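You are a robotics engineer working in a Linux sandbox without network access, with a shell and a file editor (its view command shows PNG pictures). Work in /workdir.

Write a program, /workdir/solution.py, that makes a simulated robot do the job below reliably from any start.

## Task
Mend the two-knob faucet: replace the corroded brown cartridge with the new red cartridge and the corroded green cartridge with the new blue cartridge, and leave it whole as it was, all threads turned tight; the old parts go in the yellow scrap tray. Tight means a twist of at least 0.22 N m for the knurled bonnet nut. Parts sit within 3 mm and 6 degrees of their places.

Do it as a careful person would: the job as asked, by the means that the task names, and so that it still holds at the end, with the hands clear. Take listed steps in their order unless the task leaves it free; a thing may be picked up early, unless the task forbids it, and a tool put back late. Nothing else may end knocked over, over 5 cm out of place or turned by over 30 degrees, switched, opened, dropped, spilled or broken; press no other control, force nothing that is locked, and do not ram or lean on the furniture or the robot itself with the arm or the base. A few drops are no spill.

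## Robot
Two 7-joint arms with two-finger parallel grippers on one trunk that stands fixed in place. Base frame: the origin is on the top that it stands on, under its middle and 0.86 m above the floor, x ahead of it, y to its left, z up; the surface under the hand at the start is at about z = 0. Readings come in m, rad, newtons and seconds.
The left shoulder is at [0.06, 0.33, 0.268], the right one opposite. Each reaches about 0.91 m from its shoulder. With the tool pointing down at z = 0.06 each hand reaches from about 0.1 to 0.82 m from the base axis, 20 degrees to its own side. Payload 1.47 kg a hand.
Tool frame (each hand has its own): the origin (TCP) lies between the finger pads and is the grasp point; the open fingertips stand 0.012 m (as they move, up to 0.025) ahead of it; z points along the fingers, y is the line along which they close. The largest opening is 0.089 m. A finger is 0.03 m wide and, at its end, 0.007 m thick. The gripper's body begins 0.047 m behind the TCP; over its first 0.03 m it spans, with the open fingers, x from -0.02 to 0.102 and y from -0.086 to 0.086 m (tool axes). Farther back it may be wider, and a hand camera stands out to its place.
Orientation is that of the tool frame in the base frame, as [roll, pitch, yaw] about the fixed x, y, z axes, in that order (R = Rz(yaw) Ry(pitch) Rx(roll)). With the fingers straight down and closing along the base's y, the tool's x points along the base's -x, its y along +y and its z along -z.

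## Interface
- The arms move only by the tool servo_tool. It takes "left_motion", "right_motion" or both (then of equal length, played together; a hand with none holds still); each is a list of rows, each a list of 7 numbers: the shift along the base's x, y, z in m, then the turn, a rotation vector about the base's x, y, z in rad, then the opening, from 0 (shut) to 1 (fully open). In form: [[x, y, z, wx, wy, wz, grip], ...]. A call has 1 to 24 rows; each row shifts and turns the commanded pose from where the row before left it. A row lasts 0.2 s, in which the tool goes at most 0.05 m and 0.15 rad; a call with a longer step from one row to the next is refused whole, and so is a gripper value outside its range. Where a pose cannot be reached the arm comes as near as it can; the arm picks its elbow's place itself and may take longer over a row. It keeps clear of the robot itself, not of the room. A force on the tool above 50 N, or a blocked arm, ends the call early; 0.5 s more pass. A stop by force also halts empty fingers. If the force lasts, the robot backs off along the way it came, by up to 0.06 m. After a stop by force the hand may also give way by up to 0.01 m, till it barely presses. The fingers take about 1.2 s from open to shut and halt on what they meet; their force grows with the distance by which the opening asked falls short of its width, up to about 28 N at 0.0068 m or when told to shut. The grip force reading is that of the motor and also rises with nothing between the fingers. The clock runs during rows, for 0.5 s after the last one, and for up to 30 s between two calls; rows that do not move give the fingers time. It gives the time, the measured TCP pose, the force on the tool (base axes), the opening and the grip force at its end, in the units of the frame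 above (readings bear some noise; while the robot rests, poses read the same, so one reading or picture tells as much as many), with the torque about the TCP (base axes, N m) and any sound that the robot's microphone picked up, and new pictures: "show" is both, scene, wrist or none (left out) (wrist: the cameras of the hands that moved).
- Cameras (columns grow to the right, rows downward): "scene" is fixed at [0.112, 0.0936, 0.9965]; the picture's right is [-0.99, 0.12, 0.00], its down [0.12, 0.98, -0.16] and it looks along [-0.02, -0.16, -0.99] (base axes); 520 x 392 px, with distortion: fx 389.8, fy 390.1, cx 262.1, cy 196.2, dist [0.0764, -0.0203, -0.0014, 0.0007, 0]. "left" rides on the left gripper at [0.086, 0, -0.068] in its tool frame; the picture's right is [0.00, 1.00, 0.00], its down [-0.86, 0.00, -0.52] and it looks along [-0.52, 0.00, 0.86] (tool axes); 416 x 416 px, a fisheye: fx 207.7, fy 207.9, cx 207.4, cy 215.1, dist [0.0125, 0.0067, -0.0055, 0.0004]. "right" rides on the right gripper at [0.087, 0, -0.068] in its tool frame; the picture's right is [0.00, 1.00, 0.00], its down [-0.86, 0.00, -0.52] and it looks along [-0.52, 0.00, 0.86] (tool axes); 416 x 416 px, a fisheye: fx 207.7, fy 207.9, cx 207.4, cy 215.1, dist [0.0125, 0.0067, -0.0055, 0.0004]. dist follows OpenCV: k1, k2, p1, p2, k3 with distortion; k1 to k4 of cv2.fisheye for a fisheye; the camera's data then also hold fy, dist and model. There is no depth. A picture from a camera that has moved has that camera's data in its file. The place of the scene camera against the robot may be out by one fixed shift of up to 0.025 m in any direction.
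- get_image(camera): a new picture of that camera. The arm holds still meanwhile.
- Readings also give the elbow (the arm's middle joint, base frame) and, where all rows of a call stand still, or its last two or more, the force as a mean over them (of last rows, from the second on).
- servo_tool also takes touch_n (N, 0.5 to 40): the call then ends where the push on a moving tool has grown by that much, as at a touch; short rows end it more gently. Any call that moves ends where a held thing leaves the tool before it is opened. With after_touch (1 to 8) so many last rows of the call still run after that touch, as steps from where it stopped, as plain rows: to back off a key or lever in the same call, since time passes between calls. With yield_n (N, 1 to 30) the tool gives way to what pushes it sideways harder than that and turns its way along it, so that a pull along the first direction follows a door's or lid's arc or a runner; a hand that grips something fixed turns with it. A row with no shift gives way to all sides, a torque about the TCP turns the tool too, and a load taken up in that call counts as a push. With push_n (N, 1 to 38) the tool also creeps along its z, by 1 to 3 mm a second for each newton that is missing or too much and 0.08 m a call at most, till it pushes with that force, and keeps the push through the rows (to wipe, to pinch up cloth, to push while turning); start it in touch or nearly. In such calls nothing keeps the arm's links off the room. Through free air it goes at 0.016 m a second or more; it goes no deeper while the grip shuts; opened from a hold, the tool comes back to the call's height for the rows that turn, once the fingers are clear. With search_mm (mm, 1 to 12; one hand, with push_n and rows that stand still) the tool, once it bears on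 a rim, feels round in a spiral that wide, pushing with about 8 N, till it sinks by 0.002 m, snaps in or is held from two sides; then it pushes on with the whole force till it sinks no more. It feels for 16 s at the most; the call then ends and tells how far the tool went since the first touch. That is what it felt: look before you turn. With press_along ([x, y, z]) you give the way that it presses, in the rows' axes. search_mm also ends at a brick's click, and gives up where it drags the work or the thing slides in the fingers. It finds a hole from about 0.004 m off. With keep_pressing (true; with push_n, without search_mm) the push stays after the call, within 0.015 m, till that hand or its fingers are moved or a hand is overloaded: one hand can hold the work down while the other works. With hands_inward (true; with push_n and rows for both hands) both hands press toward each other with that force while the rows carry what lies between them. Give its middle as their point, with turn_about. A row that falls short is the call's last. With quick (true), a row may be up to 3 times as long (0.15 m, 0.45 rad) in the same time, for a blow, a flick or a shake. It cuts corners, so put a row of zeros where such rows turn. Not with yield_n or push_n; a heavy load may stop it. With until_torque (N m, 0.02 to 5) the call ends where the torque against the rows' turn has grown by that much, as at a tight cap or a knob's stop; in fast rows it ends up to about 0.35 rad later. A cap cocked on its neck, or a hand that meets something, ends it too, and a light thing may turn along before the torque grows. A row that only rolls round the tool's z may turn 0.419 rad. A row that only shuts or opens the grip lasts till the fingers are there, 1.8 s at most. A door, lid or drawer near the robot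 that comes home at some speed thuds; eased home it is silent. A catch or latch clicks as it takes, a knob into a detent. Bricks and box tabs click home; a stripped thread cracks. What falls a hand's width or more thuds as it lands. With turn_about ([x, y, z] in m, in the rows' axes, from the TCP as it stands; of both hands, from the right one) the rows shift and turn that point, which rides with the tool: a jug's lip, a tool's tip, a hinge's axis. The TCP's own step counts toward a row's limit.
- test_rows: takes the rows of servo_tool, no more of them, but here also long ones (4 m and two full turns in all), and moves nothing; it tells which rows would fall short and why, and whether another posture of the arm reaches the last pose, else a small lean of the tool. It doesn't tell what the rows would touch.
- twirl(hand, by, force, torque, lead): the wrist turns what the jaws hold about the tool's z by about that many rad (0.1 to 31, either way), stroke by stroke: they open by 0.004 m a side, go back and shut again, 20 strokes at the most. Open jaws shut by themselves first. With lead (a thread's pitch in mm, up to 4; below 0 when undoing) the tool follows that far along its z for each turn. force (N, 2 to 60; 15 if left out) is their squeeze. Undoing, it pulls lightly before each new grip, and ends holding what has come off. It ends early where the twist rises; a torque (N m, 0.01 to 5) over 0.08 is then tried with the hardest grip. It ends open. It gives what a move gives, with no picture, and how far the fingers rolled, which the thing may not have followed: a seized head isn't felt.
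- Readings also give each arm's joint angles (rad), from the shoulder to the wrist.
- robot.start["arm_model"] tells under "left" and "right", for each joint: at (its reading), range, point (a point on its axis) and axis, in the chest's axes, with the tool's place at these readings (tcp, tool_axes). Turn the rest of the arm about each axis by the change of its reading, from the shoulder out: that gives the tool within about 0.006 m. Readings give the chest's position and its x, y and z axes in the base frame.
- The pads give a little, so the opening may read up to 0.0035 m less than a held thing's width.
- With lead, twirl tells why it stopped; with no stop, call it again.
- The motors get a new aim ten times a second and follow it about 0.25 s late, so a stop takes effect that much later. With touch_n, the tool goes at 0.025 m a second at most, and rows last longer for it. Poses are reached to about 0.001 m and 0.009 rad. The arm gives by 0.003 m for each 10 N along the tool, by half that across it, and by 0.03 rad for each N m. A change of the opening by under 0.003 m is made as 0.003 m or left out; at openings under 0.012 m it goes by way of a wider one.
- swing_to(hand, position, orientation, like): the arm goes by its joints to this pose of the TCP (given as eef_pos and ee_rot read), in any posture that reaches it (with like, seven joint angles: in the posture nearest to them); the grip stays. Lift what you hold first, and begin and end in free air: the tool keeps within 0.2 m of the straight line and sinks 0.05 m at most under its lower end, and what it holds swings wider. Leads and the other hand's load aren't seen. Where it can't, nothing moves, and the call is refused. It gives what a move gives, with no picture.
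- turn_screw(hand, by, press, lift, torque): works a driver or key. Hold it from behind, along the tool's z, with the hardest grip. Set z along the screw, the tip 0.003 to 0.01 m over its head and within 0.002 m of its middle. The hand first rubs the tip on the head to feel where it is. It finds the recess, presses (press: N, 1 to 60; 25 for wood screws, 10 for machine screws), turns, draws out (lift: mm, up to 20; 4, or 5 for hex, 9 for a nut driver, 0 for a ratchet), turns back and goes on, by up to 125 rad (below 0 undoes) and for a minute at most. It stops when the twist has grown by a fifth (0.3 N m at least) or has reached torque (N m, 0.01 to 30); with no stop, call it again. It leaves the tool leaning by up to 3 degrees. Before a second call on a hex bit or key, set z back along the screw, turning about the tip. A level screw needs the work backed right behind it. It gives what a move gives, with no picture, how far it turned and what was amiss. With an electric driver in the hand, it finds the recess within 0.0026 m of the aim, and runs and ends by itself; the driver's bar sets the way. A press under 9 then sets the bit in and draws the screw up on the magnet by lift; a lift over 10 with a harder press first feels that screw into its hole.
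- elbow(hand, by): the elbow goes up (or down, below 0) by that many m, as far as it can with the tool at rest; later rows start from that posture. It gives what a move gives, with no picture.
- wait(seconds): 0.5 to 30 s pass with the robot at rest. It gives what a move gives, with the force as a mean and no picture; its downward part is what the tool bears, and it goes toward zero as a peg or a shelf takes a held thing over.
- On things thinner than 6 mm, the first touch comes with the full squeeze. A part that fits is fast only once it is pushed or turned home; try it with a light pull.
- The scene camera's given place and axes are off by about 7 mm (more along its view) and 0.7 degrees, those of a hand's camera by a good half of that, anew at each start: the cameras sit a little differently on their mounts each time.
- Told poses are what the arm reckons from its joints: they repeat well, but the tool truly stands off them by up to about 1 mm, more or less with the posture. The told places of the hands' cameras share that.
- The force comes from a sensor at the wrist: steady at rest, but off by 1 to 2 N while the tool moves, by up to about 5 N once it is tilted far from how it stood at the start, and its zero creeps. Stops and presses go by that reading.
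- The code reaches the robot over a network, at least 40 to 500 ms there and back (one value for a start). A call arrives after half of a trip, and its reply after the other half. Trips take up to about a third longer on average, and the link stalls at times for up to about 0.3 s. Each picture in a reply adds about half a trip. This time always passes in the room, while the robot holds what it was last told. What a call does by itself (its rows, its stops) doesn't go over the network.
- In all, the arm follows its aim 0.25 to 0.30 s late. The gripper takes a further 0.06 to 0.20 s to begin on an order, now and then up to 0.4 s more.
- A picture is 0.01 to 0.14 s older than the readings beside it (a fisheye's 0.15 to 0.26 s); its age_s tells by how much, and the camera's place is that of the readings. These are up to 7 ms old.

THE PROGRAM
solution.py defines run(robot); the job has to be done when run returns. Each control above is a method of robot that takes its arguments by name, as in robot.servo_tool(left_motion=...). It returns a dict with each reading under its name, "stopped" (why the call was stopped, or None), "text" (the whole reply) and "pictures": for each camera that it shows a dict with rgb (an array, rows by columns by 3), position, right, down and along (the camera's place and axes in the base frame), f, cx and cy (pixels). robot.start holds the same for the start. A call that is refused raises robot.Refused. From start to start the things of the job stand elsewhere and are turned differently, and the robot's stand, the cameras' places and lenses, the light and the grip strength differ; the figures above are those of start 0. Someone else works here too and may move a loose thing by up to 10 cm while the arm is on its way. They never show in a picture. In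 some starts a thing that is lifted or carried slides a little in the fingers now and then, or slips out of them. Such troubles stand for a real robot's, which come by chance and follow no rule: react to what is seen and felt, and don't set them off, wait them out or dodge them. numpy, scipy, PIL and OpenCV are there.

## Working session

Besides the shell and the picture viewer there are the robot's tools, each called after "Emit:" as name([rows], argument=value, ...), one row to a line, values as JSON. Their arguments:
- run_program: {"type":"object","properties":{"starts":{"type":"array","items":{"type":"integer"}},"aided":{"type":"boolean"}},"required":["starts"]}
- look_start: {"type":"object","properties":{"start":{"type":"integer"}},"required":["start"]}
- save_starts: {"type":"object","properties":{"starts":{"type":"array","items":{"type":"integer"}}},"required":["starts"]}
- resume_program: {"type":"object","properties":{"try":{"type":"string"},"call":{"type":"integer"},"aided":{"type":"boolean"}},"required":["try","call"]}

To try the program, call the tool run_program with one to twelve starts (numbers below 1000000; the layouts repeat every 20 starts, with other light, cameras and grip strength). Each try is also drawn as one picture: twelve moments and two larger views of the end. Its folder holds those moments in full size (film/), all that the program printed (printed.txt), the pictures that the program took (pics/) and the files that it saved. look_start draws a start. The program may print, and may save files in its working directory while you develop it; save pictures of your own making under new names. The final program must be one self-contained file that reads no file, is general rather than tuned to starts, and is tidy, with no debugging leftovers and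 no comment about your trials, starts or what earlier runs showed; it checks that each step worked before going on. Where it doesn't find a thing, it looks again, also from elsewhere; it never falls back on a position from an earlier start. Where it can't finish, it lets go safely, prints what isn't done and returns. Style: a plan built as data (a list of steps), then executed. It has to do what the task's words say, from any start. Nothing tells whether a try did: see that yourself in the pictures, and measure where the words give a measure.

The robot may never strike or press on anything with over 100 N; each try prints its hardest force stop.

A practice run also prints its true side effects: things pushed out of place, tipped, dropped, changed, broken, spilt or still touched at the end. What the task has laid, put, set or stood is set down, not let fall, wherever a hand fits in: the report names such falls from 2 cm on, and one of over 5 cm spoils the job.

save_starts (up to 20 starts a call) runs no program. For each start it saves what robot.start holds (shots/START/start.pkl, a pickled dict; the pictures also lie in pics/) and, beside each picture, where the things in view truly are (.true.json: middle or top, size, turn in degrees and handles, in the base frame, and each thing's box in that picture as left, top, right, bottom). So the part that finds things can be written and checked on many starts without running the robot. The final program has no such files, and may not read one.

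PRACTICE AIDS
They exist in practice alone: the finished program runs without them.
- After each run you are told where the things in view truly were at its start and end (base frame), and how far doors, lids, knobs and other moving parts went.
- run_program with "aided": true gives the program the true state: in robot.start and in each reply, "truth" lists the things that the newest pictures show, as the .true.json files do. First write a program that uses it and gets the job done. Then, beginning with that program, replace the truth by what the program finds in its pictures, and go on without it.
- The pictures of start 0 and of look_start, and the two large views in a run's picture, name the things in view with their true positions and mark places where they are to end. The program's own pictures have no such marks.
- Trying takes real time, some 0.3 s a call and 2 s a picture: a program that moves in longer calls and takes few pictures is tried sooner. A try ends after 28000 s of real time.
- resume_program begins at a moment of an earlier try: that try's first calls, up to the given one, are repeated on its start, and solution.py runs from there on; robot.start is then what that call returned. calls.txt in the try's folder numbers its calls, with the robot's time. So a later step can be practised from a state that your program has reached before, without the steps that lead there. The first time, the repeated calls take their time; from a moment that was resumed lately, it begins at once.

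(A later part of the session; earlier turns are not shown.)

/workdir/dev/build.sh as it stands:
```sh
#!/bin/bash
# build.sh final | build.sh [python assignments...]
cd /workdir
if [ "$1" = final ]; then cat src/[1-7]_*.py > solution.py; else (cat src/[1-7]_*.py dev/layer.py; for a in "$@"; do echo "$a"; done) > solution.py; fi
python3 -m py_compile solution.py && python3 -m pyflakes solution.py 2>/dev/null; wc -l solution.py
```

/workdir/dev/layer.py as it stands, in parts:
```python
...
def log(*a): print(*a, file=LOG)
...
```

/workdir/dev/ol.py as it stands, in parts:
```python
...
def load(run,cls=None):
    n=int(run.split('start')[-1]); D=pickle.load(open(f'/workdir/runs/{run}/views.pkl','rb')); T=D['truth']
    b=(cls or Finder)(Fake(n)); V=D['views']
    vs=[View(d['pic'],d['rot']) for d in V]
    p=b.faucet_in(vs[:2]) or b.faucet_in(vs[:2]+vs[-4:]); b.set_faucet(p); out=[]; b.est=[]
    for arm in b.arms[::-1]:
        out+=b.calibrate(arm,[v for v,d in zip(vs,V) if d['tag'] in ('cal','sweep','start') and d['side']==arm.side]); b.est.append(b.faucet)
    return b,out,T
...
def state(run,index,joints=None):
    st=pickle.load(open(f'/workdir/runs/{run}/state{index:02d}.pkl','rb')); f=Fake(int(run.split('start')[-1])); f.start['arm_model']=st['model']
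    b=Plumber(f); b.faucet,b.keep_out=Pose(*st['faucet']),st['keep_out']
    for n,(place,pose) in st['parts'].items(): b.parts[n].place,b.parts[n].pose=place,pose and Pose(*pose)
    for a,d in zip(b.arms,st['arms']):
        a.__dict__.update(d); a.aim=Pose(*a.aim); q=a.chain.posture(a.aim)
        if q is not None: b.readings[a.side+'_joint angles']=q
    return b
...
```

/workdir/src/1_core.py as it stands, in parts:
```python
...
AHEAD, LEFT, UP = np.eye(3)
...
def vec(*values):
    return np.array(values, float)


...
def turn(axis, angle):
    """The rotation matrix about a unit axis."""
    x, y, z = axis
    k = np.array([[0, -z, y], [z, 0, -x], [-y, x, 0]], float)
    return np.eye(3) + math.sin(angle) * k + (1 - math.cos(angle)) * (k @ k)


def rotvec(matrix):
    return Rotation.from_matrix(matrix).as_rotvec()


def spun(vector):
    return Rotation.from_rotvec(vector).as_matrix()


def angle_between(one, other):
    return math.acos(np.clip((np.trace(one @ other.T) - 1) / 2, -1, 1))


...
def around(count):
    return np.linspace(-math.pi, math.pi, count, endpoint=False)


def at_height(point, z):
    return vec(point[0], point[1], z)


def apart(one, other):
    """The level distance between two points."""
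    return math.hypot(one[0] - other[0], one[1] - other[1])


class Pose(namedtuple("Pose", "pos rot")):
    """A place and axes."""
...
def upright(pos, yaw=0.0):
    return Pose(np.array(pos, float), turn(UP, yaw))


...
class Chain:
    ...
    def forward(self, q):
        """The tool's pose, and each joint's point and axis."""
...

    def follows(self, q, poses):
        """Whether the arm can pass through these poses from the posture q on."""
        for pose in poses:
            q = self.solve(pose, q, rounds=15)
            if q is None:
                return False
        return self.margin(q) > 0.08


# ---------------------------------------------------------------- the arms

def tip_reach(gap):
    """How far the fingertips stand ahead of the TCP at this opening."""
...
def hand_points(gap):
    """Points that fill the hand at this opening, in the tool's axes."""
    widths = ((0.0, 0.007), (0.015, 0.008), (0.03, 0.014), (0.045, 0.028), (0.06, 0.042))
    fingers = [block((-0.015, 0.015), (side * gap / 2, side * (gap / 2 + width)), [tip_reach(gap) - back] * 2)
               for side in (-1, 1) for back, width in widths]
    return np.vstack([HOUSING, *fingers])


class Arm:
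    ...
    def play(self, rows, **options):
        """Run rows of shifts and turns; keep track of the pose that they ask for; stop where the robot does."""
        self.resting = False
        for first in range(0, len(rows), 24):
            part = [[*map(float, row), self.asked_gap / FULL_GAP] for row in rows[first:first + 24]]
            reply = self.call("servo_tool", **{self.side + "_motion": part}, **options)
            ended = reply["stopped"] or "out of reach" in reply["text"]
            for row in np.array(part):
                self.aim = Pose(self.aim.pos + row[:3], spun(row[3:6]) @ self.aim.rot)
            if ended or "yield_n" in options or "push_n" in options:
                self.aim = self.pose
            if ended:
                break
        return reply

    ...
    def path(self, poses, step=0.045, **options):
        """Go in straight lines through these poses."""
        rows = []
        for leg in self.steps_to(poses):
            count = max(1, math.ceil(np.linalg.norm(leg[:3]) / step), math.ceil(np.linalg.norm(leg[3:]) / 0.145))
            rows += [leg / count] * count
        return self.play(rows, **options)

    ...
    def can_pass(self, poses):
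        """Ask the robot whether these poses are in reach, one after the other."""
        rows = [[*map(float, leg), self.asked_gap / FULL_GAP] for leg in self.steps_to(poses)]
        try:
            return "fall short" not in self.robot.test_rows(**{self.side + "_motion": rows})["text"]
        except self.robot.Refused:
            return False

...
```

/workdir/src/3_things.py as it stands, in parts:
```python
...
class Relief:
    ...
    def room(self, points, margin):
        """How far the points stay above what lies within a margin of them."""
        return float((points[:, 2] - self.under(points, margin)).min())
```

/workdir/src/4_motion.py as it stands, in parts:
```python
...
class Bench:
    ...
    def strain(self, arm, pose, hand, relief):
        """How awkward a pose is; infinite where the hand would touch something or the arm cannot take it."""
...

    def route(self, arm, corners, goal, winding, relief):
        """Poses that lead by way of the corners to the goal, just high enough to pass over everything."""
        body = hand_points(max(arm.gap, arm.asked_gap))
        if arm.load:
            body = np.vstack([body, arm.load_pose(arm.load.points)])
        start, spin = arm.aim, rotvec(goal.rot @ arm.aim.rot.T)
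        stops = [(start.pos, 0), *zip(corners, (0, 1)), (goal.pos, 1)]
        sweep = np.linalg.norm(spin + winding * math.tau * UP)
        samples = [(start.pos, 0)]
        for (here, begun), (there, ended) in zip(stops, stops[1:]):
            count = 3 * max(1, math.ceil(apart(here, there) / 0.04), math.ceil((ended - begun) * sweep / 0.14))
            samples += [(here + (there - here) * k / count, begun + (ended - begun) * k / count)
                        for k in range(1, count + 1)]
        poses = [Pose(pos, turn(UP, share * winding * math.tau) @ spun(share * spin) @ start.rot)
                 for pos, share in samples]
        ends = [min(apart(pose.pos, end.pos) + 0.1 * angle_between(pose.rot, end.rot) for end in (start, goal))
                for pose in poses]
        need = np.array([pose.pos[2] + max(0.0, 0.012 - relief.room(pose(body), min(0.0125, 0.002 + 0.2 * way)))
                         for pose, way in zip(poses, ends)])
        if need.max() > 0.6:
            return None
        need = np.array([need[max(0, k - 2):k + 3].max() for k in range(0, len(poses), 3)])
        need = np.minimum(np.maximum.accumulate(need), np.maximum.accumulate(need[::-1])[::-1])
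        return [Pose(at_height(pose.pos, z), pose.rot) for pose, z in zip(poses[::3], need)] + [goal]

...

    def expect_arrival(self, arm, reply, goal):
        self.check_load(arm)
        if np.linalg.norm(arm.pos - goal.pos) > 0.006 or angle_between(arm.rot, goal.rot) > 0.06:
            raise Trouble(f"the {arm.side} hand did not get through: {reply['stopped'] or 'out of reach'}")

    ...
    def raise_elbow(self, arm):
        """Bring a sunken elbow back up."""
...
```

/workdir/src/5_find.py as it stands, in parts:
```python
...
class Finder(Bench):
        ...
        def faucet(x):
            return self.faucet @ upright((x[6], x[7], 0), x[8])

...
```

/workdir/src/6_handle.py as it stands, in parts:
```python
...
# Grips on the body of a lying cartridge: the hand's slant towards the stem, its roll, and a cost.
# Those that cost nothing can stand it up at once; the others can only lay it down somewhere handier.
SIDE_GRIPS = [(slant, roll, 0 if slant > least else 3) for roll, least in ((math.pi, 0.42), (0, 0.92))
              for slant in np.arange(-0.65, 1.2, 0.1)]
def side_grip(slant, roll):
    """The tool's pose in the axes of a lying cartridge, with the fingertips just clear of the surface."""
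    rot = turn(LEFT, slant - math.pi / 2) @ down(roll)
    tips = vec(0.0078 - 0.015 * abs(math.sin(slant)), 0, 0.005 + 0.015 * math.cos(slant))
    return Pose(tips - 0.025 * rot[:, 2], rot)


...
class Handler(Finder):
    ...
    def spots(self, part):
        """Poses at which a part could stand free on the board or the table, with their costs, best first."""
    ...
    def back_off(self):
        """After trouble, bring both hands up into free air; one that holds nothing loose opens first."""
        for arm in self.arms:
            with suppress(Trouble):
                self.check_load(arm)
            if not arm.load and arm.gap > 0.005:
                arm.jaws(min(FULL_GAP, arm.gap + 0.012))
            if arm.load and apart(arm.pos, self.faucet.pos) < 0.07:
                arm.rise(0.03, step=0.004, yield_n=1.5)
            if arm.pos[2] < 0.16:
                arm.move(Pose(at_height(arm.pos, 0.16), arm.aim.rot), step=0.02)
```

```bash
cd /workdir && sed -e 's/would fall short/FS/; s/the arm would meet the robot.s body/BODY/; s/no clear posture reaches the last pose from here/noposture/; s/  */ /g; s/\[ /[/g' runs/020_start0/log.txt | cut -c1-210
```

```text
start [1.05 -0.49 -0.39 2.06 -0.18 1.54 -2.43] [0.0301, -0.422, 0.5498] plain [0.53 -0.44 0. 2.06 -0. 1.52 -2.62]
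[-3.0543 -2.0246 -3.0543 -0.0524 -3.0543 -1.6581 -3.0543] [3.0543 2.0595 3.0543 3.1591 3.0543 3.1067 3.0543]
front [0.82 -0.99 -0.5 2.63 -0.41 1.44 -2.56] [-0.0719, -0.508, 0.467] plain [0.13 -0.85 -0. 2.66 -0. 1.33 -3.01]
slow roll [2.31 -2.02 -0.49 2.44 -0.91 2.58 -3.06] [0.269, -0.5241, 0.1821] plain [0.13 -0.85 0. 2.65 -0. 1.33 1.64]
slow roll back [1.51 -1.45 -0.75 2.55 -0.78 1.88 -1.14] [0.0781, -0.6179, 0.3399] plain [0.13 -0.84 -0. 2.65 0. 1.34 -2.12]
fast roll [2.31 -2.02 -0.48 2.44 -0.91 2.58 -3.06] [0.268, -0.5239, 0.182] plain [0.12 -0.86 -0. 2.66 -0. 1.34 1.64]
back [1.51 -1.46 -0.75 2.55 -0.79 1.89 -1.14] [0.0788, -0.6181, 0.3402] plain [0.13 -0.84 0. 2.65 -0. 1.34 -2.12]
across [2.93 -0.82 -1.43 1.84 -0.81 1.49 -1.49] [0.2751, -0.3238, 0.474] plain [1.07 0.06 0. 1.91 -0. 1.18 -2.07]
back [1.65 -1.59 -0.73 2.54 -0.84 2.01 -1.92] [0.1179, -0.62, 0.3029] plain [0.13 -0.86 -0. 2.66 0. 1.34 -3.01]
across+yaw [3.06 -1.47 -1.03 1.89 -1.28 2.04 -3.06] [0.352, -0.3082, 0.3238] plain [1.03 -0.03 -0. 2.01 0. 1.16 2.34]
back [1.87 -1.77 -0.69 2.51 -0.9 2.23 -1.76] [0.1799, -0.6021, 0.2501] plain [0.13 -0.86 -0. 2.66 -0.01 1.33 -3.01]
near [2.2 -1.53 -0.92 2.78 -0.94 1.76 -1.23] [0.2661, -0.5403, 0.3111] plain [0.98 -0.85 0. 2.89 -0.01 1.11 -2.16]
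rest [1.68 -1.75 -0.59 2.23 -0.98 2.42 -2.2 ] [0.1198, -0.621, 0.2591] plain [-0.39 -0.65 -0. 2.41 0. 1.39 2.75]
off 0.005 ok
off 0.01 ok
off 0.02 ok
off 0.05 ok
off 0.1 ok
off 0.2 ok
shift 0.0005 ok
shift 0.002 ok
shift 0.005 row 1 steps farther than a row can; nothing moved
shift 0.02 row 1 steps farther than a row can; nothing moved
Pose(pos=array([0.1281, -0.2368, 0.0103]), rot=array([[-0. , 0.0523, -0.9986],
 [-0. , -0.9986, -0.0523],
 [-1. , 0. , 0. ]]))
ready [1.84 -1.66 -0.89 2.63 -0.99 1.96 -1.72] [0.178, -0.6029, 0.277] plain [0.36 -0.76 0. 2.76 -0. 1.15 -2.78]
r 0.0 -0.6 0.00 [0.27 -0.23 0.24] [0.6 -0.3 -0.1 3.1 0.3 1. 0.2] every row is in reach
r 0.0 -0.6 0.25 [0.26 -0.17 0.23] [0.7 -0.2 -0. 3. 0.2 1. 0.6] every row is in reach
r 0.0 -0.6 -0.25 [0.27 -0.29 0.23] [0.4 -0.3 -0.1 3.1 0.4 1. -0.2] right hand FS: row 6 (row 6: BODY; short by 0.043 m and 0.0 rad; another posture of the arm reaches the last pose)
r 0.0 -0.3 0.00 [0.19 -0.23 0.27] None right hand FS: row 2, 3 (row 2: BODY; short by 0.006 m and 0.0 rad; noposture)
r 0.0 -0.3 0.25 [0.19 -0.17 0.26] None right hand FS: row 3 (row 3: BODY; short by 0.008 m and 0.0 rad; noposture; it does wi
r 0.0 -0.3 -0.25 [0.19 -0.3 0.26] None right hand FS: row 2, 3 (row 2: joint 2, 4 at its end (1 is at the shoulder); short by 0.023 m and 0.0 rad; noposture
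r 0.0 0.0 0.00 [0.11 -0.24 0.28] None right hand FS: row 2, 3 (row 2: joint 2, 4 at its end (1 is at the shoulder); short by 0.072 m and 0.0 rad; noposture
r 0.0 0.0 0.25 [0.1 -0.17 0.27] None right hand FS: row 2, 3 (row 2: BODY; short by 0.012 m and 0.0 rad; noposture)
r 0.0 0.0 -0.25 [0.11 -0.3 0.27] None right hand FS: row 2, 3 (row 2: joint 2, 4 at its end (1 is at the shoulder); short by 0.106 m and 0.0 rad; noposture
r 0.0 0.3 0.00 [0.03 -0.24 0.27] None right hand FS: row 2, 3 (row 2: joint 2, 4 at its end (1 is at the shoulder); short by 0.161 m and 0.0 rad; noposture
r 0.0 0.3 0.25 [0.02 -0.18 0.26] None right hand FS: row 2, 3 (row 2: BODY; short by 0.036 m and 0.0 rad; noposture)
r 0.0 0.3 -0.25 [0.03 -0.31 0.26] None right hand FS: row 2, 3 (row 2: joint 4 at its end (1 is at the shoulder); short by 0.19 m and 0.0 rad; noposture)
r 0.0 0.6 0.00 [-0.04 -0.25 0.24] None right hand FS: row 1, 2, 3 (row 1: joint 2, 4 at its end (1 is at the shoulder); short by 0.029 m and 1.082 rad; no clear posture reaches the last pose from
r 0.0 0.6 0.25 [-0.05 -0.19 0.23] None right hand FS: row 1, 2, 3 (row 1: joint 2, 4 at its end (1 is at the shoulder); short by 0.034 m and 1.257 rad; no clear posture reaches the last pose from
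r 0.0 0.6 -0.25 [-0.04 -0.3 0.23] None right hand FS: row 1, 2, 3 (row 1: joint 2, 7 at its end (1 is at the shoulder); short by 0.039 m and 1.501 rad; no clear posture reaches the last pose from
r 0.0 0.9 0.00 [-0.1 -0.25 0.19] None right hand FS: row 1, 2, 3 (row 1: joint 2, 4 at its end (1 is at the shoulder); short by 0.041 m and 1.553 rad; no clear posture reaches the last pose from
r 0.0 0.9 0.25 [-0.1 -0.21 0.18] [2.3 -0.1 0.1 3.1 -0.5 1. 2.7] right hand FS: row 4, 5, 6 (row 4: joint 4 at its end (1 is at the shoulder); short by 0.019 m and 0.401 rad; no clear posture reaches the last po
r 0.0 0.9 -0.25 [-0.1 -0.29 0.18] None right hand FS: row 1, 2, 3 (row 1: joint 7 at its end (1 is at the shoulder); short by 0.033 m and 1.274 rad; no clear posture reaches the last pose from he
r 0.0 1.1 0.00 [-0.13 -0.25 0.14] None right hand FS: row 1, 2, 3 (row 1: joint 2, 4 at its end (1 is at the shoulder); short by 0.044 m and 1.676 rad; no clear posture reaches the last pose from
r 0.0 1.1 0.25 [-0.13 -0.22 0.14] [2.5 0.2 0.1 2.9 -0.6 1.1 2.9] right hand FS: row 4, 5, 6 (row 4: joint 4 at its end (1 is at the shoulder); short by 0.025 m and 0.576 rad; no clear posture reaches the last p
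r 0.0 1.1 -0.25 [-0.13 -0.28 0.14] None right hand FS: row 1, 2, 3 (row 1: joint 4, 7 at its end (1 is at the shoulder); short by 0.027 m and 1.03 rad; no clear posture reaches the last pose from 
r 3.1 -0.6 0.00 [0.27 -0.23 0.24] [0.6 -0.3 -0.1 3.1 0.3 1. -2.9] every row is in reach
r 3.1 -0.6 0.25 [0.26 -0.17 0.23] [0.7 -0.2 -0. 3. 0.2 1. -2.6] every row is in reach
r 3.1 -0.6 -0.25 [0.27 -0.29 0.23] None right hand FS: row 2, 3 (row 2: BODY; short by 0.03 m and 0.0 rad; noposture; it does 
r 3.1 -0.3 0.00 [0.19 -0.23 0.27] None right hand FS: row 2, 3 (row 2: BODY; short by 0.006 m and 0.0 rad; noposture)
r 3.1 -0.3 0.25 [0.19 -0.17 0.26] None right hand FS: row 3 (row 3: BODY; short by 0.007 m and 0.0 rad; noposture; it does wi
r 3.1 -0.3 -0.25 [0.19 -0.3 0.26] None right hand FS: row 2, 3 (row 2: BODY; short by 0.077 m and 0.0 rad; noposture)
r 3.1 0.0 0.00 [0.11 -0.24 0.28] None right hand FS: row 2, 3 (row 2: joint 2, 4 at its end (1 is at the shoulder); short by 0.072 m and 0.0 rad; noposture
r 3.1 0.0 0.25 [0.1 -0.17 0.27] None right hand FS: row 2, 3 (row 2: BODY; short by 0.012 m and 0.0 rad; noposture)
r 3.1 0.0 -0.25 [0.11 -0.3 0.27] None right hand FS: row 2, 3 (row 2: joint 4 at its end (1 is at the shoulder); short by 0.108 m and 0.0 rad; noposture)
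r 3.1 0.3 0.00 [0.03 -0.24 0.27] None right hand FS: row 2, 3 (row 2: joint 2, 4 at its end (1 is at the shoulder); short by 0.16 m and 0.0 rad; noposture)
r 3.1 0.3 0.25 [0.02 -0.18 0.26] None right hand FS: row 2, 3 (row 2: BODY; short by 0.036 m and 0.0 rad; noposture)
r 3.1 0.3 -0.25 [0.03 -0.31 0.26] None right hand FS: row 2, 3 (row 2: joint 2, 4 at its end (1 is at the shoulder); short by 0.188 m and 0.0 rad; noposture
r 3.1 0.6 0.00 [-0.04 -0.25 0.24] None right hand FS: row 1, 2, 3 (row 1: joint 2, 4 at its end (1 is at the shoulder); short by 0.016 m and 0.122 rad; no clear posture reaches the last pose from
r 3.1 0.6 0.25 [-0.05 -0.19 0.23] None right hand FS: row 2, 3 (row 2: joint 4 at its end (1 is at the shoulder); short by 0.206 m and 0.017 rad; noposture)
r 3.1 0.6 -0.25 [-0.04 -0.3 0.23] None right hand FS: row 1, 2, 3 (row 1: joint 2, 4 at its end (1 is at the shoulder); short by 0.023 m and 0.175 rad; no clear posture reaches the last pose from
r 3.1 0.9 0.00 [-0.1 -0.25 0.19] None right hand FS: row 1, 2, 3 (row 1: joint 2, 4 at its end (1 is at the shoulder); short by 0.034 m and 0.384 rad; no clear posture reaches the last pose from
r 3.1 0.9 0.25 [-0.1 -0.21 0.18] [2.3 -0.1 0.1 3.1 -0.5 1. -0.4] right hand FS: row 4, 5, 6 (row 4: joint 4 at its end (1 is at the shoulder); short by 0.018 m and 0.384 rad; no clear posture reaches the last p
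r 3.1 0.9 -0.25 [-0.1 -0.29 0.18] None right hand FS: row 1, 2, 3 (row 1: joint 2, 4 at its end (1 is at the shoulder); short by 0.037 m and 0.436 rad; no clear posture reaches the last pose from
r 3.1 1.1 0.00 [-0.13 -0.25 0.14] [2.6 0.2 0.1 3. -0.6 1.1 0. ] right hand FS: row 4, 5, 6 (row 4: joint 4 at its end (1 is at the shoulder); short by 0.03 m and 0.716 rad; no clear posture reaches the last pos
r 3.1 1.1 0.25 [-0.13 -0.22 0.14] [2.5 0.2 0.1 2.9 -0.6 1.1 -0.3] right hand FS: row 4, 5, 6 (row 4: joint 4 at its end (1 is at the shoulder); short by 0.024 m and 0.559 rad; no clear posture reaches the last 
r 3.1 1.1 -0.25 [-0.13 -0.28 0.14] [2.7 0.2 0.1 3. -0.6 1.1 0.3] right hand FS: row 4, 5, 6 (row 4: joint 4 at its end (1 is at the shoulder); short by 0.034 m and 0.89 rad; no clear posture reaches the last po
ready [1.27 0.54 -0.13 1.39 0.07 1.22 -2.01] [0.1238, 0.1461, 0.493] plain [1.17 0.53 -0. 1.39 0. 1.21 -1.97]
l 0.0 -0.6 0.00 [0.27 -0.23 0.24] [1.2 0.7 0. 1.6 0.6 1. 0.9] every row is in reach
l 0.0 -0.6 0.25 [0.26 -0.17 0.23] [1.2 0.6 0.1 1.9 0.9 0.8 0.6] every row is in reach
l 0.0 -0.6 -0.25 [0.27 -0.29 0.23] [1.2 0.9 0. 1.3 0.5 1.3 1.2] left hand FS: row 4, 6 (row 4: the arm is stretched; short by 0.008 m and 0.07 rad; another posture of the arm reaches the last pose)
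l 0.0 -0.3 0.00 [0.19 -0.23 0.27] [1.4 0.6 0. 1.8 0.4 0.8 1.2] left hand FS: row 5, 6 (row 5: BODY; short by 0.004 m and 0.0 rad; noposture)
l 0.0 -0.3 0.25 [0.19 -0.17 0.26] [1.3 0.5 0.1 2. 0.6 0.5 0.9] left hand FS: row 6 (row 6: BODY; short by 0.004 m and 0.0 rad; noposture; it does wit
l 0.0 -0.3 -0.25 [0.19 -0.3 0.26] [1.4 0.8 0. 1.4 0.3 1.2 1.3] left hand FS: row 5, 6 (row 5: BODY; short by 0.016 m and 0.0 rad; noposture)
l 0.0 0.0 0.00 [0.11 -0.24 0.28] [1.5 0.6 -0. 1.8 -0. 0.7 1.5] left hand FS: row 5, 6 (row 5: the arm would meet the other arm; short by 0.023 m and 0.0 rad; noposture)
l 0.0 0.0 0.25 [0.1 -0.17 0.27] [1.5 0.5 0. 2.1 0. 0.3 1.5] left hand FS: row 5, 6 (row 5: BODY; short by 0.011 m and 0.0 rad; noposture)
l 0.0 0.0 -0.25 [0.11 -0.3 0.27] [1.5 0.8 -0. 1.5 -0. 1.1 1.5] left hand FS: row 5, 6 (row 5: the arm would meet the other arm; short by 0.063 m and 0.0 rad; noposture)
l 0.0 0.3 0.00 [0.03 -0.24 0.27] [1.6 0.6 -0. 1.8 -0.4 0.8 1.9] left hand FS: row 5, 6 (row 5: the arm would meet the other arm; short by 0.093 m and 0.0 rad; noposture)
l 0.0 0.3 0.25 [0.02 -0.18 0.26] [1.6 0.5 -0.1 2. -0.7 0.4 2.2] left hand FS: row 5, 6 (row 5: BODY; short by 0.034 m and 0.0 rad; noposture)
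l 0.0 0.3 -0.25 [0.03 -0.31 0.26] [1.6 0.8 -0. 1.4 -0.3 1.2 1.8] left hand FS: row 5, 6 (row 5: the arm would meet the other arm; short by 0.128 m and 0.0 rad; noposture)
l 0.0 0.6 0.00 [-0.04 -0.25 0.24] [1.7 0.7 -0.1 1.7 -0.7 1. 2.2] left hand FS: row 5, 6 (row 5: BODY; short by 0.169 m and 0.0 rad; noposture)
l 0.0 0.6 0.25 [-0.05 -0.19 0.23] [1.8 0.6 -0.1 1.9 -0.9 0.8 2.6] left hand FS: row 5, 6 (row 5: BODY; short by 0.056 m and 0.0 rad; noposture)
l 0.0 0.6 -0.25 [-0.04 -0.3 0.23] [1.7 0.9 -0. 1.4 -0.5 1.3 1.9] left hand FS: row 5, 6 (row 5: the arm would meet the other arm; short by 0.201 m and 0.0 rad; noposture)
l 0.0 0.9 0.00 [-0.1 -0.25 0.19] [1.9 0.8 -0.1 1.6 -0.9 1.2 2.4] left hand FS: row 4, 5, 6 (row 4: BODY; short by 0.018 m and 0.314 rad; noposture)
l 0.0 0.9 0.25 [-0.1 -0.21 0.18] [1.9 0.7 -0. 1.8 -1. 1.1 2.7] left hand FS: row 5, 6 (row 5: the arm would meet the other arm; short by 0.136 m and 0.0 rad; noposture)
l 0.0 0.9 -0.25 [-0.1 -0.29 0.18] [1.8 1. -0.1 1.3 -0.7 1.4 2.1] left hand FS: row 4, 5, 6 (row 4: the arm would meet the other arm; short by 0.02 m and 0.332 rad; noposture)
l 0.0 1.1 0.00 [-0.13 -0.25 0.14] [1.9 1. -0.1 1.5 -1. 1.4 2.4] left hand FS: row 4, 5, 6 (row 4: BODY; short by 0.028 m and 0.559 rad; noposture)
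l 0.0 1.1 0.25 [-0.13 -0.22 0.14] [1.9 0.9 -0.1 1.6 -1.1 1.3 2.8] left hand FS: row 4, 5, 6 (row 4: the arm would meet the other arm; short by 0.029 m and 0.628 rad; noposture)
l 0.0 1.1 -0.25 [-0.13 -0.28 0.14] [1.9 1.1 -0.1 1.3 -0.9 1.5 2.1] left hand FS: row 4, 5, 6 (row 4: BODY; short by 0.029 m and 0.559 rad; noposture)
l 3.1 -0.6 0.00 [0.27 -0.23 0.24] [1.2 0.7 0. 1.6 0.6 1. -2.2] every row is in reach
l 3.1 -0.6 0.25 [0.26 -0.17 0.23] [1.2 0.6 0.1 1.9 0.9 0.8 -2.6] every row is in reach
l 3.1 -0.6 -0.25 [0.27 -0.29 0.23] [1.2 0.9 0. 1.3 0.5 1.3 -2. ] left hand FS: row 4, 5, 6 (row 4: the arm is stretched; short by 0.008 m and 0.07 rad; noposture; it does with the to
l 3.1 -0.3 0.00 [0.19 -0.23 0.27] [1.4 0.6 0. 1.8 0.4 0.8 -2. ] left hand FS: row 5, 6 (row 5: BODY; short by 0.004 m and 0.0 rad; noposture)
l 3.1 -0.3 0.25 [0.19 -0.17 0.26] [1.3 0.5 0.1 2. 0.6 0.5 -2.3] left hand FS: row 6 (row 6: BODY; short by 0.004 m and 0.0 rad; noposture; it does wit
l 3.1 -0.3 -0.25 [0.19 -0.3 0.26] [1.4 0.8 0. 1.4 0.3 1.2 -1.8] left hand FS: row 5, 6 (row 5: the arm would meet the other arm; short by 0.072 m and 0.0 rad; noposture)
l 3.1 0.0 0.00 [0.11 -0.24 0.28] [1.5 0.6 -0. 1.8 0. 0.7 -1.6] left hand FS: row 5, 6 (row 5: BODY; short by 0.029 m and 0.0 rad; noposture)
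l 3.1 0.0 0.25 [0.1 -0.17 0.27] [1.5 0.5 0. 2.1 0. 0.3 -1.6] left hand FS: row 5, 6 (row 5: BODY; short by 0.011 m and 0.0 rad; noposture)
l 3.1 0.0 -0.25 [0.11 -0.3 0.27] [1.5 0.8 -0. 1.5 -0. 1.2 -1.6] left hand FS: row 5, 6 (row 5: the arm would meet the other arm; short by 0.105 m and 0.0 rad; noposture)
l 3.1 0.3 0.00 [0.03 -0.24 0.27] [1.6 0.6 -0. 1.8 -0.4 0.8 -1.2] left hand FS: row 5, 6 (row 5: the arm would meet the other arm; short by 0.093 m and 0.0 rad; noposture)
l 3.1 0.3 0.25 [0.02 -0.18 0.26] [1.6 0.5 -0.1 2. -0.7 0.4 -0.9] left hand FS: row 5, 6 (row 5: BODY; short by 0.034 m and 0.0 rad; noposture)
l 3.1 0.3 -0.25 [0.03 -0.31 0.26] [1.6 0.8 -0. 1.4 -0.3 1.2 -1.4] left hand FS: row 5, 6 (row 5: the arm would meet the other arm; short by 0.123 m and 0.0 rad; noposture)
l 3.1 0.6 0.00 [-0.04 -0.25 0.24] [1.7 0.7 -0.1 1.7 -0.7 1. -0.9] left hand FS: row 5, 6 (row 5: the arm would meet the other arm; short by 0.166 m and 0.0 rad; noposture)
l 3.1 0.6 0.25 [-0.05 -0.19 0.23] [1.8 0.6 -0.1 1.9 -0.9 0.8 -0.6] left hand FS: row 5, 6 (row 5: BODY; short by 0.061 m and 0.0 rad; noposture)
l 3.1 0.6 -0.25 [-0.04 -0.3 0.23] [1.7 0.9 -0. 1.4 -0.5 1.3 -1.2] left hand FS: row 5, 6 (row 5: the arm would meet the other arm; short by 0.197 m and 0.0 rad; noposture)
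l 3.1 0.9 0.00 [-0.1 -0.25 0.19] [1.9 0.8 -0.1 1.6 -0.9 1.2 -0.8] left hand FS: row 4, 5, 6 (row 4: the arm would meet the other arm; short by 0.017 m and 0.297 rad; noposture)
l 3.1 0.9 0.25 [-0.1 -0.21 0.18] [1.9 0.7 -0. 1.8 -1. 1.1 -0.4] left hand FS: row 5, 6 (row 5: BODY; short by 0.137 m and 0.0 rad; noposture)
l 3.1 0.9 -0.25 [-0.1 -0.29 0.18] [1.8 1. -0.1 1.3 -0.7 1.4 -1.1] left hand FS: row 4, 5, 6 (row 4: the arm would meet the other arm; short by 0.019 m and 0.314 rad; noposture)
l 3.1 1.1 0.00 [-0.13 -0.25 0.14] [1.9 1. -0.1 1.5 -1. 1.4 -0.7] left hand FS: row 4, 5, 6 (row 4: the arm would meet the other arm; short by 0.028 m and 0.559 rad; noposture)
l 3.1 1.1 0.25 [-0.13 -0.22 0.14] [1.9 0.9 -0.1 1.6 -1.1 1.3 -0.4] left hand FS: row 4, 5, 6 (row 4: the arm would meet the other arm; short by 0.029 m and 0.628 rad; noposture)
l 3.1 1.1 -0.25 [-0.13 -0.28 0.14] [1.9 1.1 -0.1 1.3 -0.9 1.5 -1. ] left hand FS: row 4, 5, 6 (row 4: the arm would meet the other arm; short by 0.028 m and 0.524 rad; noposture)
```

```bash
cd /workdir && python3 - <<'E'
import re
def sub(f,a,b,n=1):
    s=open(f).read(); assert s.count(a)>=1,(f,a); open(f,'w').write(s.replace(a,b) if n==0 else s.replace(a,b,n))
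f='src/1_core.py'
s=open(f).read()
i=s.index('    def follows(self'); j=s.index('\n\n# ---------------------------------------------------------------- the arms')
s=s[:i].rstrip('\n')+'\n'+s[j:]
open(f,'w').write(s)
sub(f,'''            if ended or "yield_n" in options or "push_n" in options:
                self.aim = self.pose
''','''            astray = np.linalg.norm(self.pos - self.aim.pos) > 0.006 and np.linalg.norm(self.force) < 3
            if ended or astray or "yield_n" in options or "push_n" in options:
                self.aim = self.pose
''')
f='src/4_motion.py'
s=open(f).read()
i=s.index('    def route(self'); j=s.index('    def expect_arrival')
s=s[:i]+'''    def route(self, arm, corners, goal, roll, relief):
        """Poses that lead by way of the corners to the goal, just high enough to pass over everything."""
        body = hand_points(max(arm.gap, arm.asked_gap))
        if arm.load:
            body = np.vstack([body, arm.load_pose(arm.load.points)])
        start, spin = arm.aim, rotvec(goal.rot @ turn(UP, -roll) @ arm.aim.rot.T)
        sweep = np.linalg.norm(spin + roll * start.rot[:, 2])
        stops = [(start.pos, 0), *zip(corners, (0, 1)), (goal.pos, 1)]
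        samples = [(start.pos, 0)]
        for (here, begun), (there, ended) in zip(stops, stops[1:]):
            count = 3 * max(1, math.ceil(apart(here, there) / 0.04), math.ceil((ended - begun) * sweep / 0.135))
            samples += [(here + (there - here) * k / count, begun + (ended - begun) * k / count)
                        for k in range(1, count + 1)]
        poses = [Pose(pos, spun(share * spin) @ start.rot @ turn(UP, share * roll)) for pos, share in samples]
        ends = [min(apart(pose.pos, end.pos) + 0.1 * angle_between(pose.rot, end.rot) for end in (start, goal))
                for pose in poses]
        need = np.array([pose.pos[2] + max(0.0, 0.012 - relief.room(pose(body), min(0.0125, 0.002 + 0.2 * way)))
                         for pose, way in zip(poses, ends)])
        if need.max() > 0.6:
            return None
        need = np.array([need[max(0, k - 2):k + 3].max() for k in range(0, len(poses), 3)])
        need = np.minimum(np.maximum.accumulate(need), np.maximum.accumulate(need[::-1])[::-1])
        return [Pose(at_height(pose.pos, z), pose.rot) for pose, z in zip(poses[::3], need)] + [goal]

    def travel(self, arm, goal, then=()):
        """Go to a pose from which the poses in then are in reach; False, without a move, where there is no way."""
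        posture = arm.chain.posture(goal)
        if posture is None:
            return False
        self.raise_elbow(arm)
        relief, roll = self.relief(), -arm.sign * (posture[6] - arm.joints[6])
        out = [vec(max(pos[0], 0.26), *pos[1:]) for pos in (arm.aim.pos, goal.pos)]
        for corners in ([], out, [out[0], out[0]], [out[1], out[1]]):
            poses = self.route(arm, corners, goal, roll, relief)
            if poses and arm.can_pass([*poses[:-1][::max(2, math.ceil(len(poses) / 18))], goal, *then]):
                self.expect_arrival(arm, arm.path(poses), goal)
                return True
        return False

'''+s[j:]
open(f,'w').write(s)
sub('src/6_handle.py','0 if slant > least else 3)','0 if slant > least else 8)')
sub('src/6_handle.py','if arm.load and apart(arm.pos, self.faucet.pos) < 0.07:','if arm.load and apart(arm.pos, self.faucet.pos) < 0.07 and arm.pos[2] < 0.17:')
s=open('dev/ol.py').read(); i=s.index('def why'); open('dev/ol.py','w').write(s[:i])
E
cat > /tmp/a.py <<'E'
exec(open('/workdir/dev/ol.py').read())
b=state('019_start0',1)
for a in b.arms:
    q=a.joints; P,pts,ax=a.chain.forward(q); print(a.side,a.sign,ax[6]@P.rot[:,2])
for run in ('019_start0','019_start7','019_start14'):
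    b=state(run,1); part=b.parts['blue cartridge']; rel=b.relief([part]); hand=hand_points(0.038); spots=b.spots(part)
    print(run,[np.round(s.pos[:2],2).tolist() for s,c in spots])
    for a in b.arms:
        for slant,roll in ((0.45,math.pi),(0.75,math.pi),(1.05,math.pi),(0.95,0),(1.15,0)):
            g=side_grip(slant,roll)
            c=sorted((round(b.strain(a,s@upright((0,0,0),y)@g,hand,rel)+k,1),i,round(y,1)) for i,(s,k) in enumerate(spots) for y in around(12))
            print(a.side,slant,round(roll),c[:3],sum(x[0]<99 for x in c))
E
python3 /tmp/a.py
```

```text
right -1 0.9999999999990975
left 1 -0.9999999999999968
019_start0 [[0.29, -0.14], [0.27, -0.17], [0.31, -0.17], [0.29, -0.2], [0.26, -0.22], [0.32, -0.22], [0.25, -0.13], [0.32, -0.12], [0.18, -0.06], [0.24, -0.19], [0.19, 0.14], [0.18, 0.1]]
right 0.45 3 [(2.0, 10, 0.0), (2.0, 11, -0.5), (inf, 0, -3.1)] 2
right 0.75 3 [(1.4, 0, 1.6), (1.7, 0, 0.0), (1.7, 10, 0.0)] 22
right 1.05 3 [(1.1, 2, -1.6), (1.1, 3, -1.0), (1.2, 1, 2.1)] 43
right 0.95 0 [(0.8, 4, -2.1), (0.9, 3, -1.0), (1.1, 1, 2.1)] 24
right 1.15 0 [(0.5, 3, -2.1), (0.8, 4, -2.6), (0.8, 5, -1.6)] 49
left 0.45 3 [(0.9, 1, 0.0), (1.0, 0, 0.0), (1.0, 2, 0.0)] 9
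left 0.75 3 [(0.6, 0, 0.0), (0.8, 1, 0.0), (0.9, 2, 0.0)] 23
left 1.05 3 [(0.7, 0, 0.0), (0.7, 0, 0.5), (0.7, 0, 1.0)] 61
left 0.95 0 [(0.8, 0, 1.6), (0.8, 1, -0.5), (0.8, 1, 0.0)] 30
left 1.15 0 [(0.7, 0, 0.0), (0.7, 0, 0.5), (0.7, 0, 1.0)] 73
019_start7 [[0.29, -0.24], [0.27, -0.27], [0.31, -0.27], [0.29, -0.3], [0.32, -0.32], [0.26, -0.32], [0.26, -0.22], [0.32, -0.22], [0.19, 0.05], [0.24, -0.25], [0.18, -0.16], [0.24, -0.29]]
right 0.45 3 [(2.2, 8, -0.5), (3.6, 8, 1.0), (inf, 0, -3.1)] 2
right 0.75 3 [(1.3, 0, 1.6), (1.7, 7, 1.6), (1.8, 8, -0.5)] 14
right 1.05 3 [(0.8, 2, -1.6), (1.0, 0, 2.1), (1.1, 3, 2.1)] 35
right 0.95 0 [(1.0, 1, 2.1), (1.2, 4, 1.6), (1.2, 5, -2.1)] 24
right 1.15 0 [(1.0, 3, -2.1), (1.2, 0, 2.1), (1.2, 3, 2.1)] 36
left 0.45 3 [(1.4, 1, -0.5), (1.5, 3, -0.5), (1.8, 4, -0.5)] 9
left 0.75 3 [(1.3, 1, -0.5), (1.3, 2, -0.5), (1.5, 3, -0.5)] 18
left 1.05 3 [(1.2, 0, 1.0), (1.3, 1, -1.6), (1.3, 1, -0.5)] 42
left 0.95 0 [(1.3, 1, -0.5), (1.8, 7, 1.0), (1.8, 2, -0.5)] 19
left 1.15 0 [(1.2, 0, 1.0), (1.3, 1, -0.5), (1.3, 2, -0.5)] 48
019_start14 [[0.29, -0.19], [0.27, -0.22], [0.31, -0.22], [0.29, -0.25], [0.29, 0.13], [0.25, 0.13], [0.32, -0.27], [0.27, 0.16], [0.31, 0.16], [0.23, 0.16], [0.26, -0.27], [0.29, 0.19]]
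right 0.45 3 [(1.3, 4, 0.0), (1.3, 5, 0.0), (1.3, 7, 0.0)] 6
right 0.75 3 [(0.8, 5, 0.0), (0.9, 4, 0.0), (1.1, 7, 0.0)] 18
right 1.05 3 [(0.8, 5, 0.0), (0.9, 6, -1.6), (0.9, 4, 0.0)] 59
right 0.95 0 [(0.8, 5, 0.0), (0.9, 10, -2.1), (0.9, 4, 0.0)] 28
right 1.15 0 [(0.6, 3, -2.1), (0.8, 5, 0.0), (0.9, 1, -2.6)] 54
left 0.45 3 [(0.9, 0, 0.0), (1.8, 6, -0.5), (1.8, 10, -0.5)] 4
left 0.75 3 [(0.9, 0, 0.0), (1.0, 0, 1.0), (1.1, 2, -0.5)] 16
left 1.05 3 [(0.9, 0, 0.0), (0.9, 5, -2.6), (1.0, 0, 1.0)] 52
left 0.95 0 [(0.8, 9, -3.1), (1.0, 0, 1.0), (1.2, 1, 1.0)] 20
left 1.15 0 [(0.6, 5, -3.1), (0.8, 9, 2.6), (0.9, 11, 2.1)] 58
```

```bash
cd /workdir && python3 - <<'E'
s=open('src/6_handle.py').read()
s=s.replace('''# Those that cost nothing can stand it up at once; the others can only lay it down somewhere handier.
SIDE_GRIPS = [(slant, roll, 0 if slant > least else 8) for''','''# The steeply slanted ones can stand it up at once; the others can only lay it down somewhere handier.
SIDE_GRIPS = [(slant, roll, 1.2 - slant if slant > least else 8) for''')
open('src/6_handle.py','w').write(s)
E
cat > dev/L <<'E'
#!/bin/bash
# L run [from-pattern]: compact log
sed -n "/${2:-.}/,\$p" /workdir/runs/$1/log.txt | sed -e 's/ cpu[0-9]*$//; s/\[ /[/g; s/ \]/]/g; s/\([^ ]\)  */\1 /g; s/stopped in row [0-9]* ([a-z]* hand): //; s/ttilt/tt/; s/tyaw/ty/; s/would fall short/FS/; s/the arm would meet the robot.s body/BODY/; s/no clear posture reaches the last pose from here/noposture/' | cut -c1-${W:-200}
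E
chmod +x dev/L; dev/build.sh
```

```text
1498 solution.py
```

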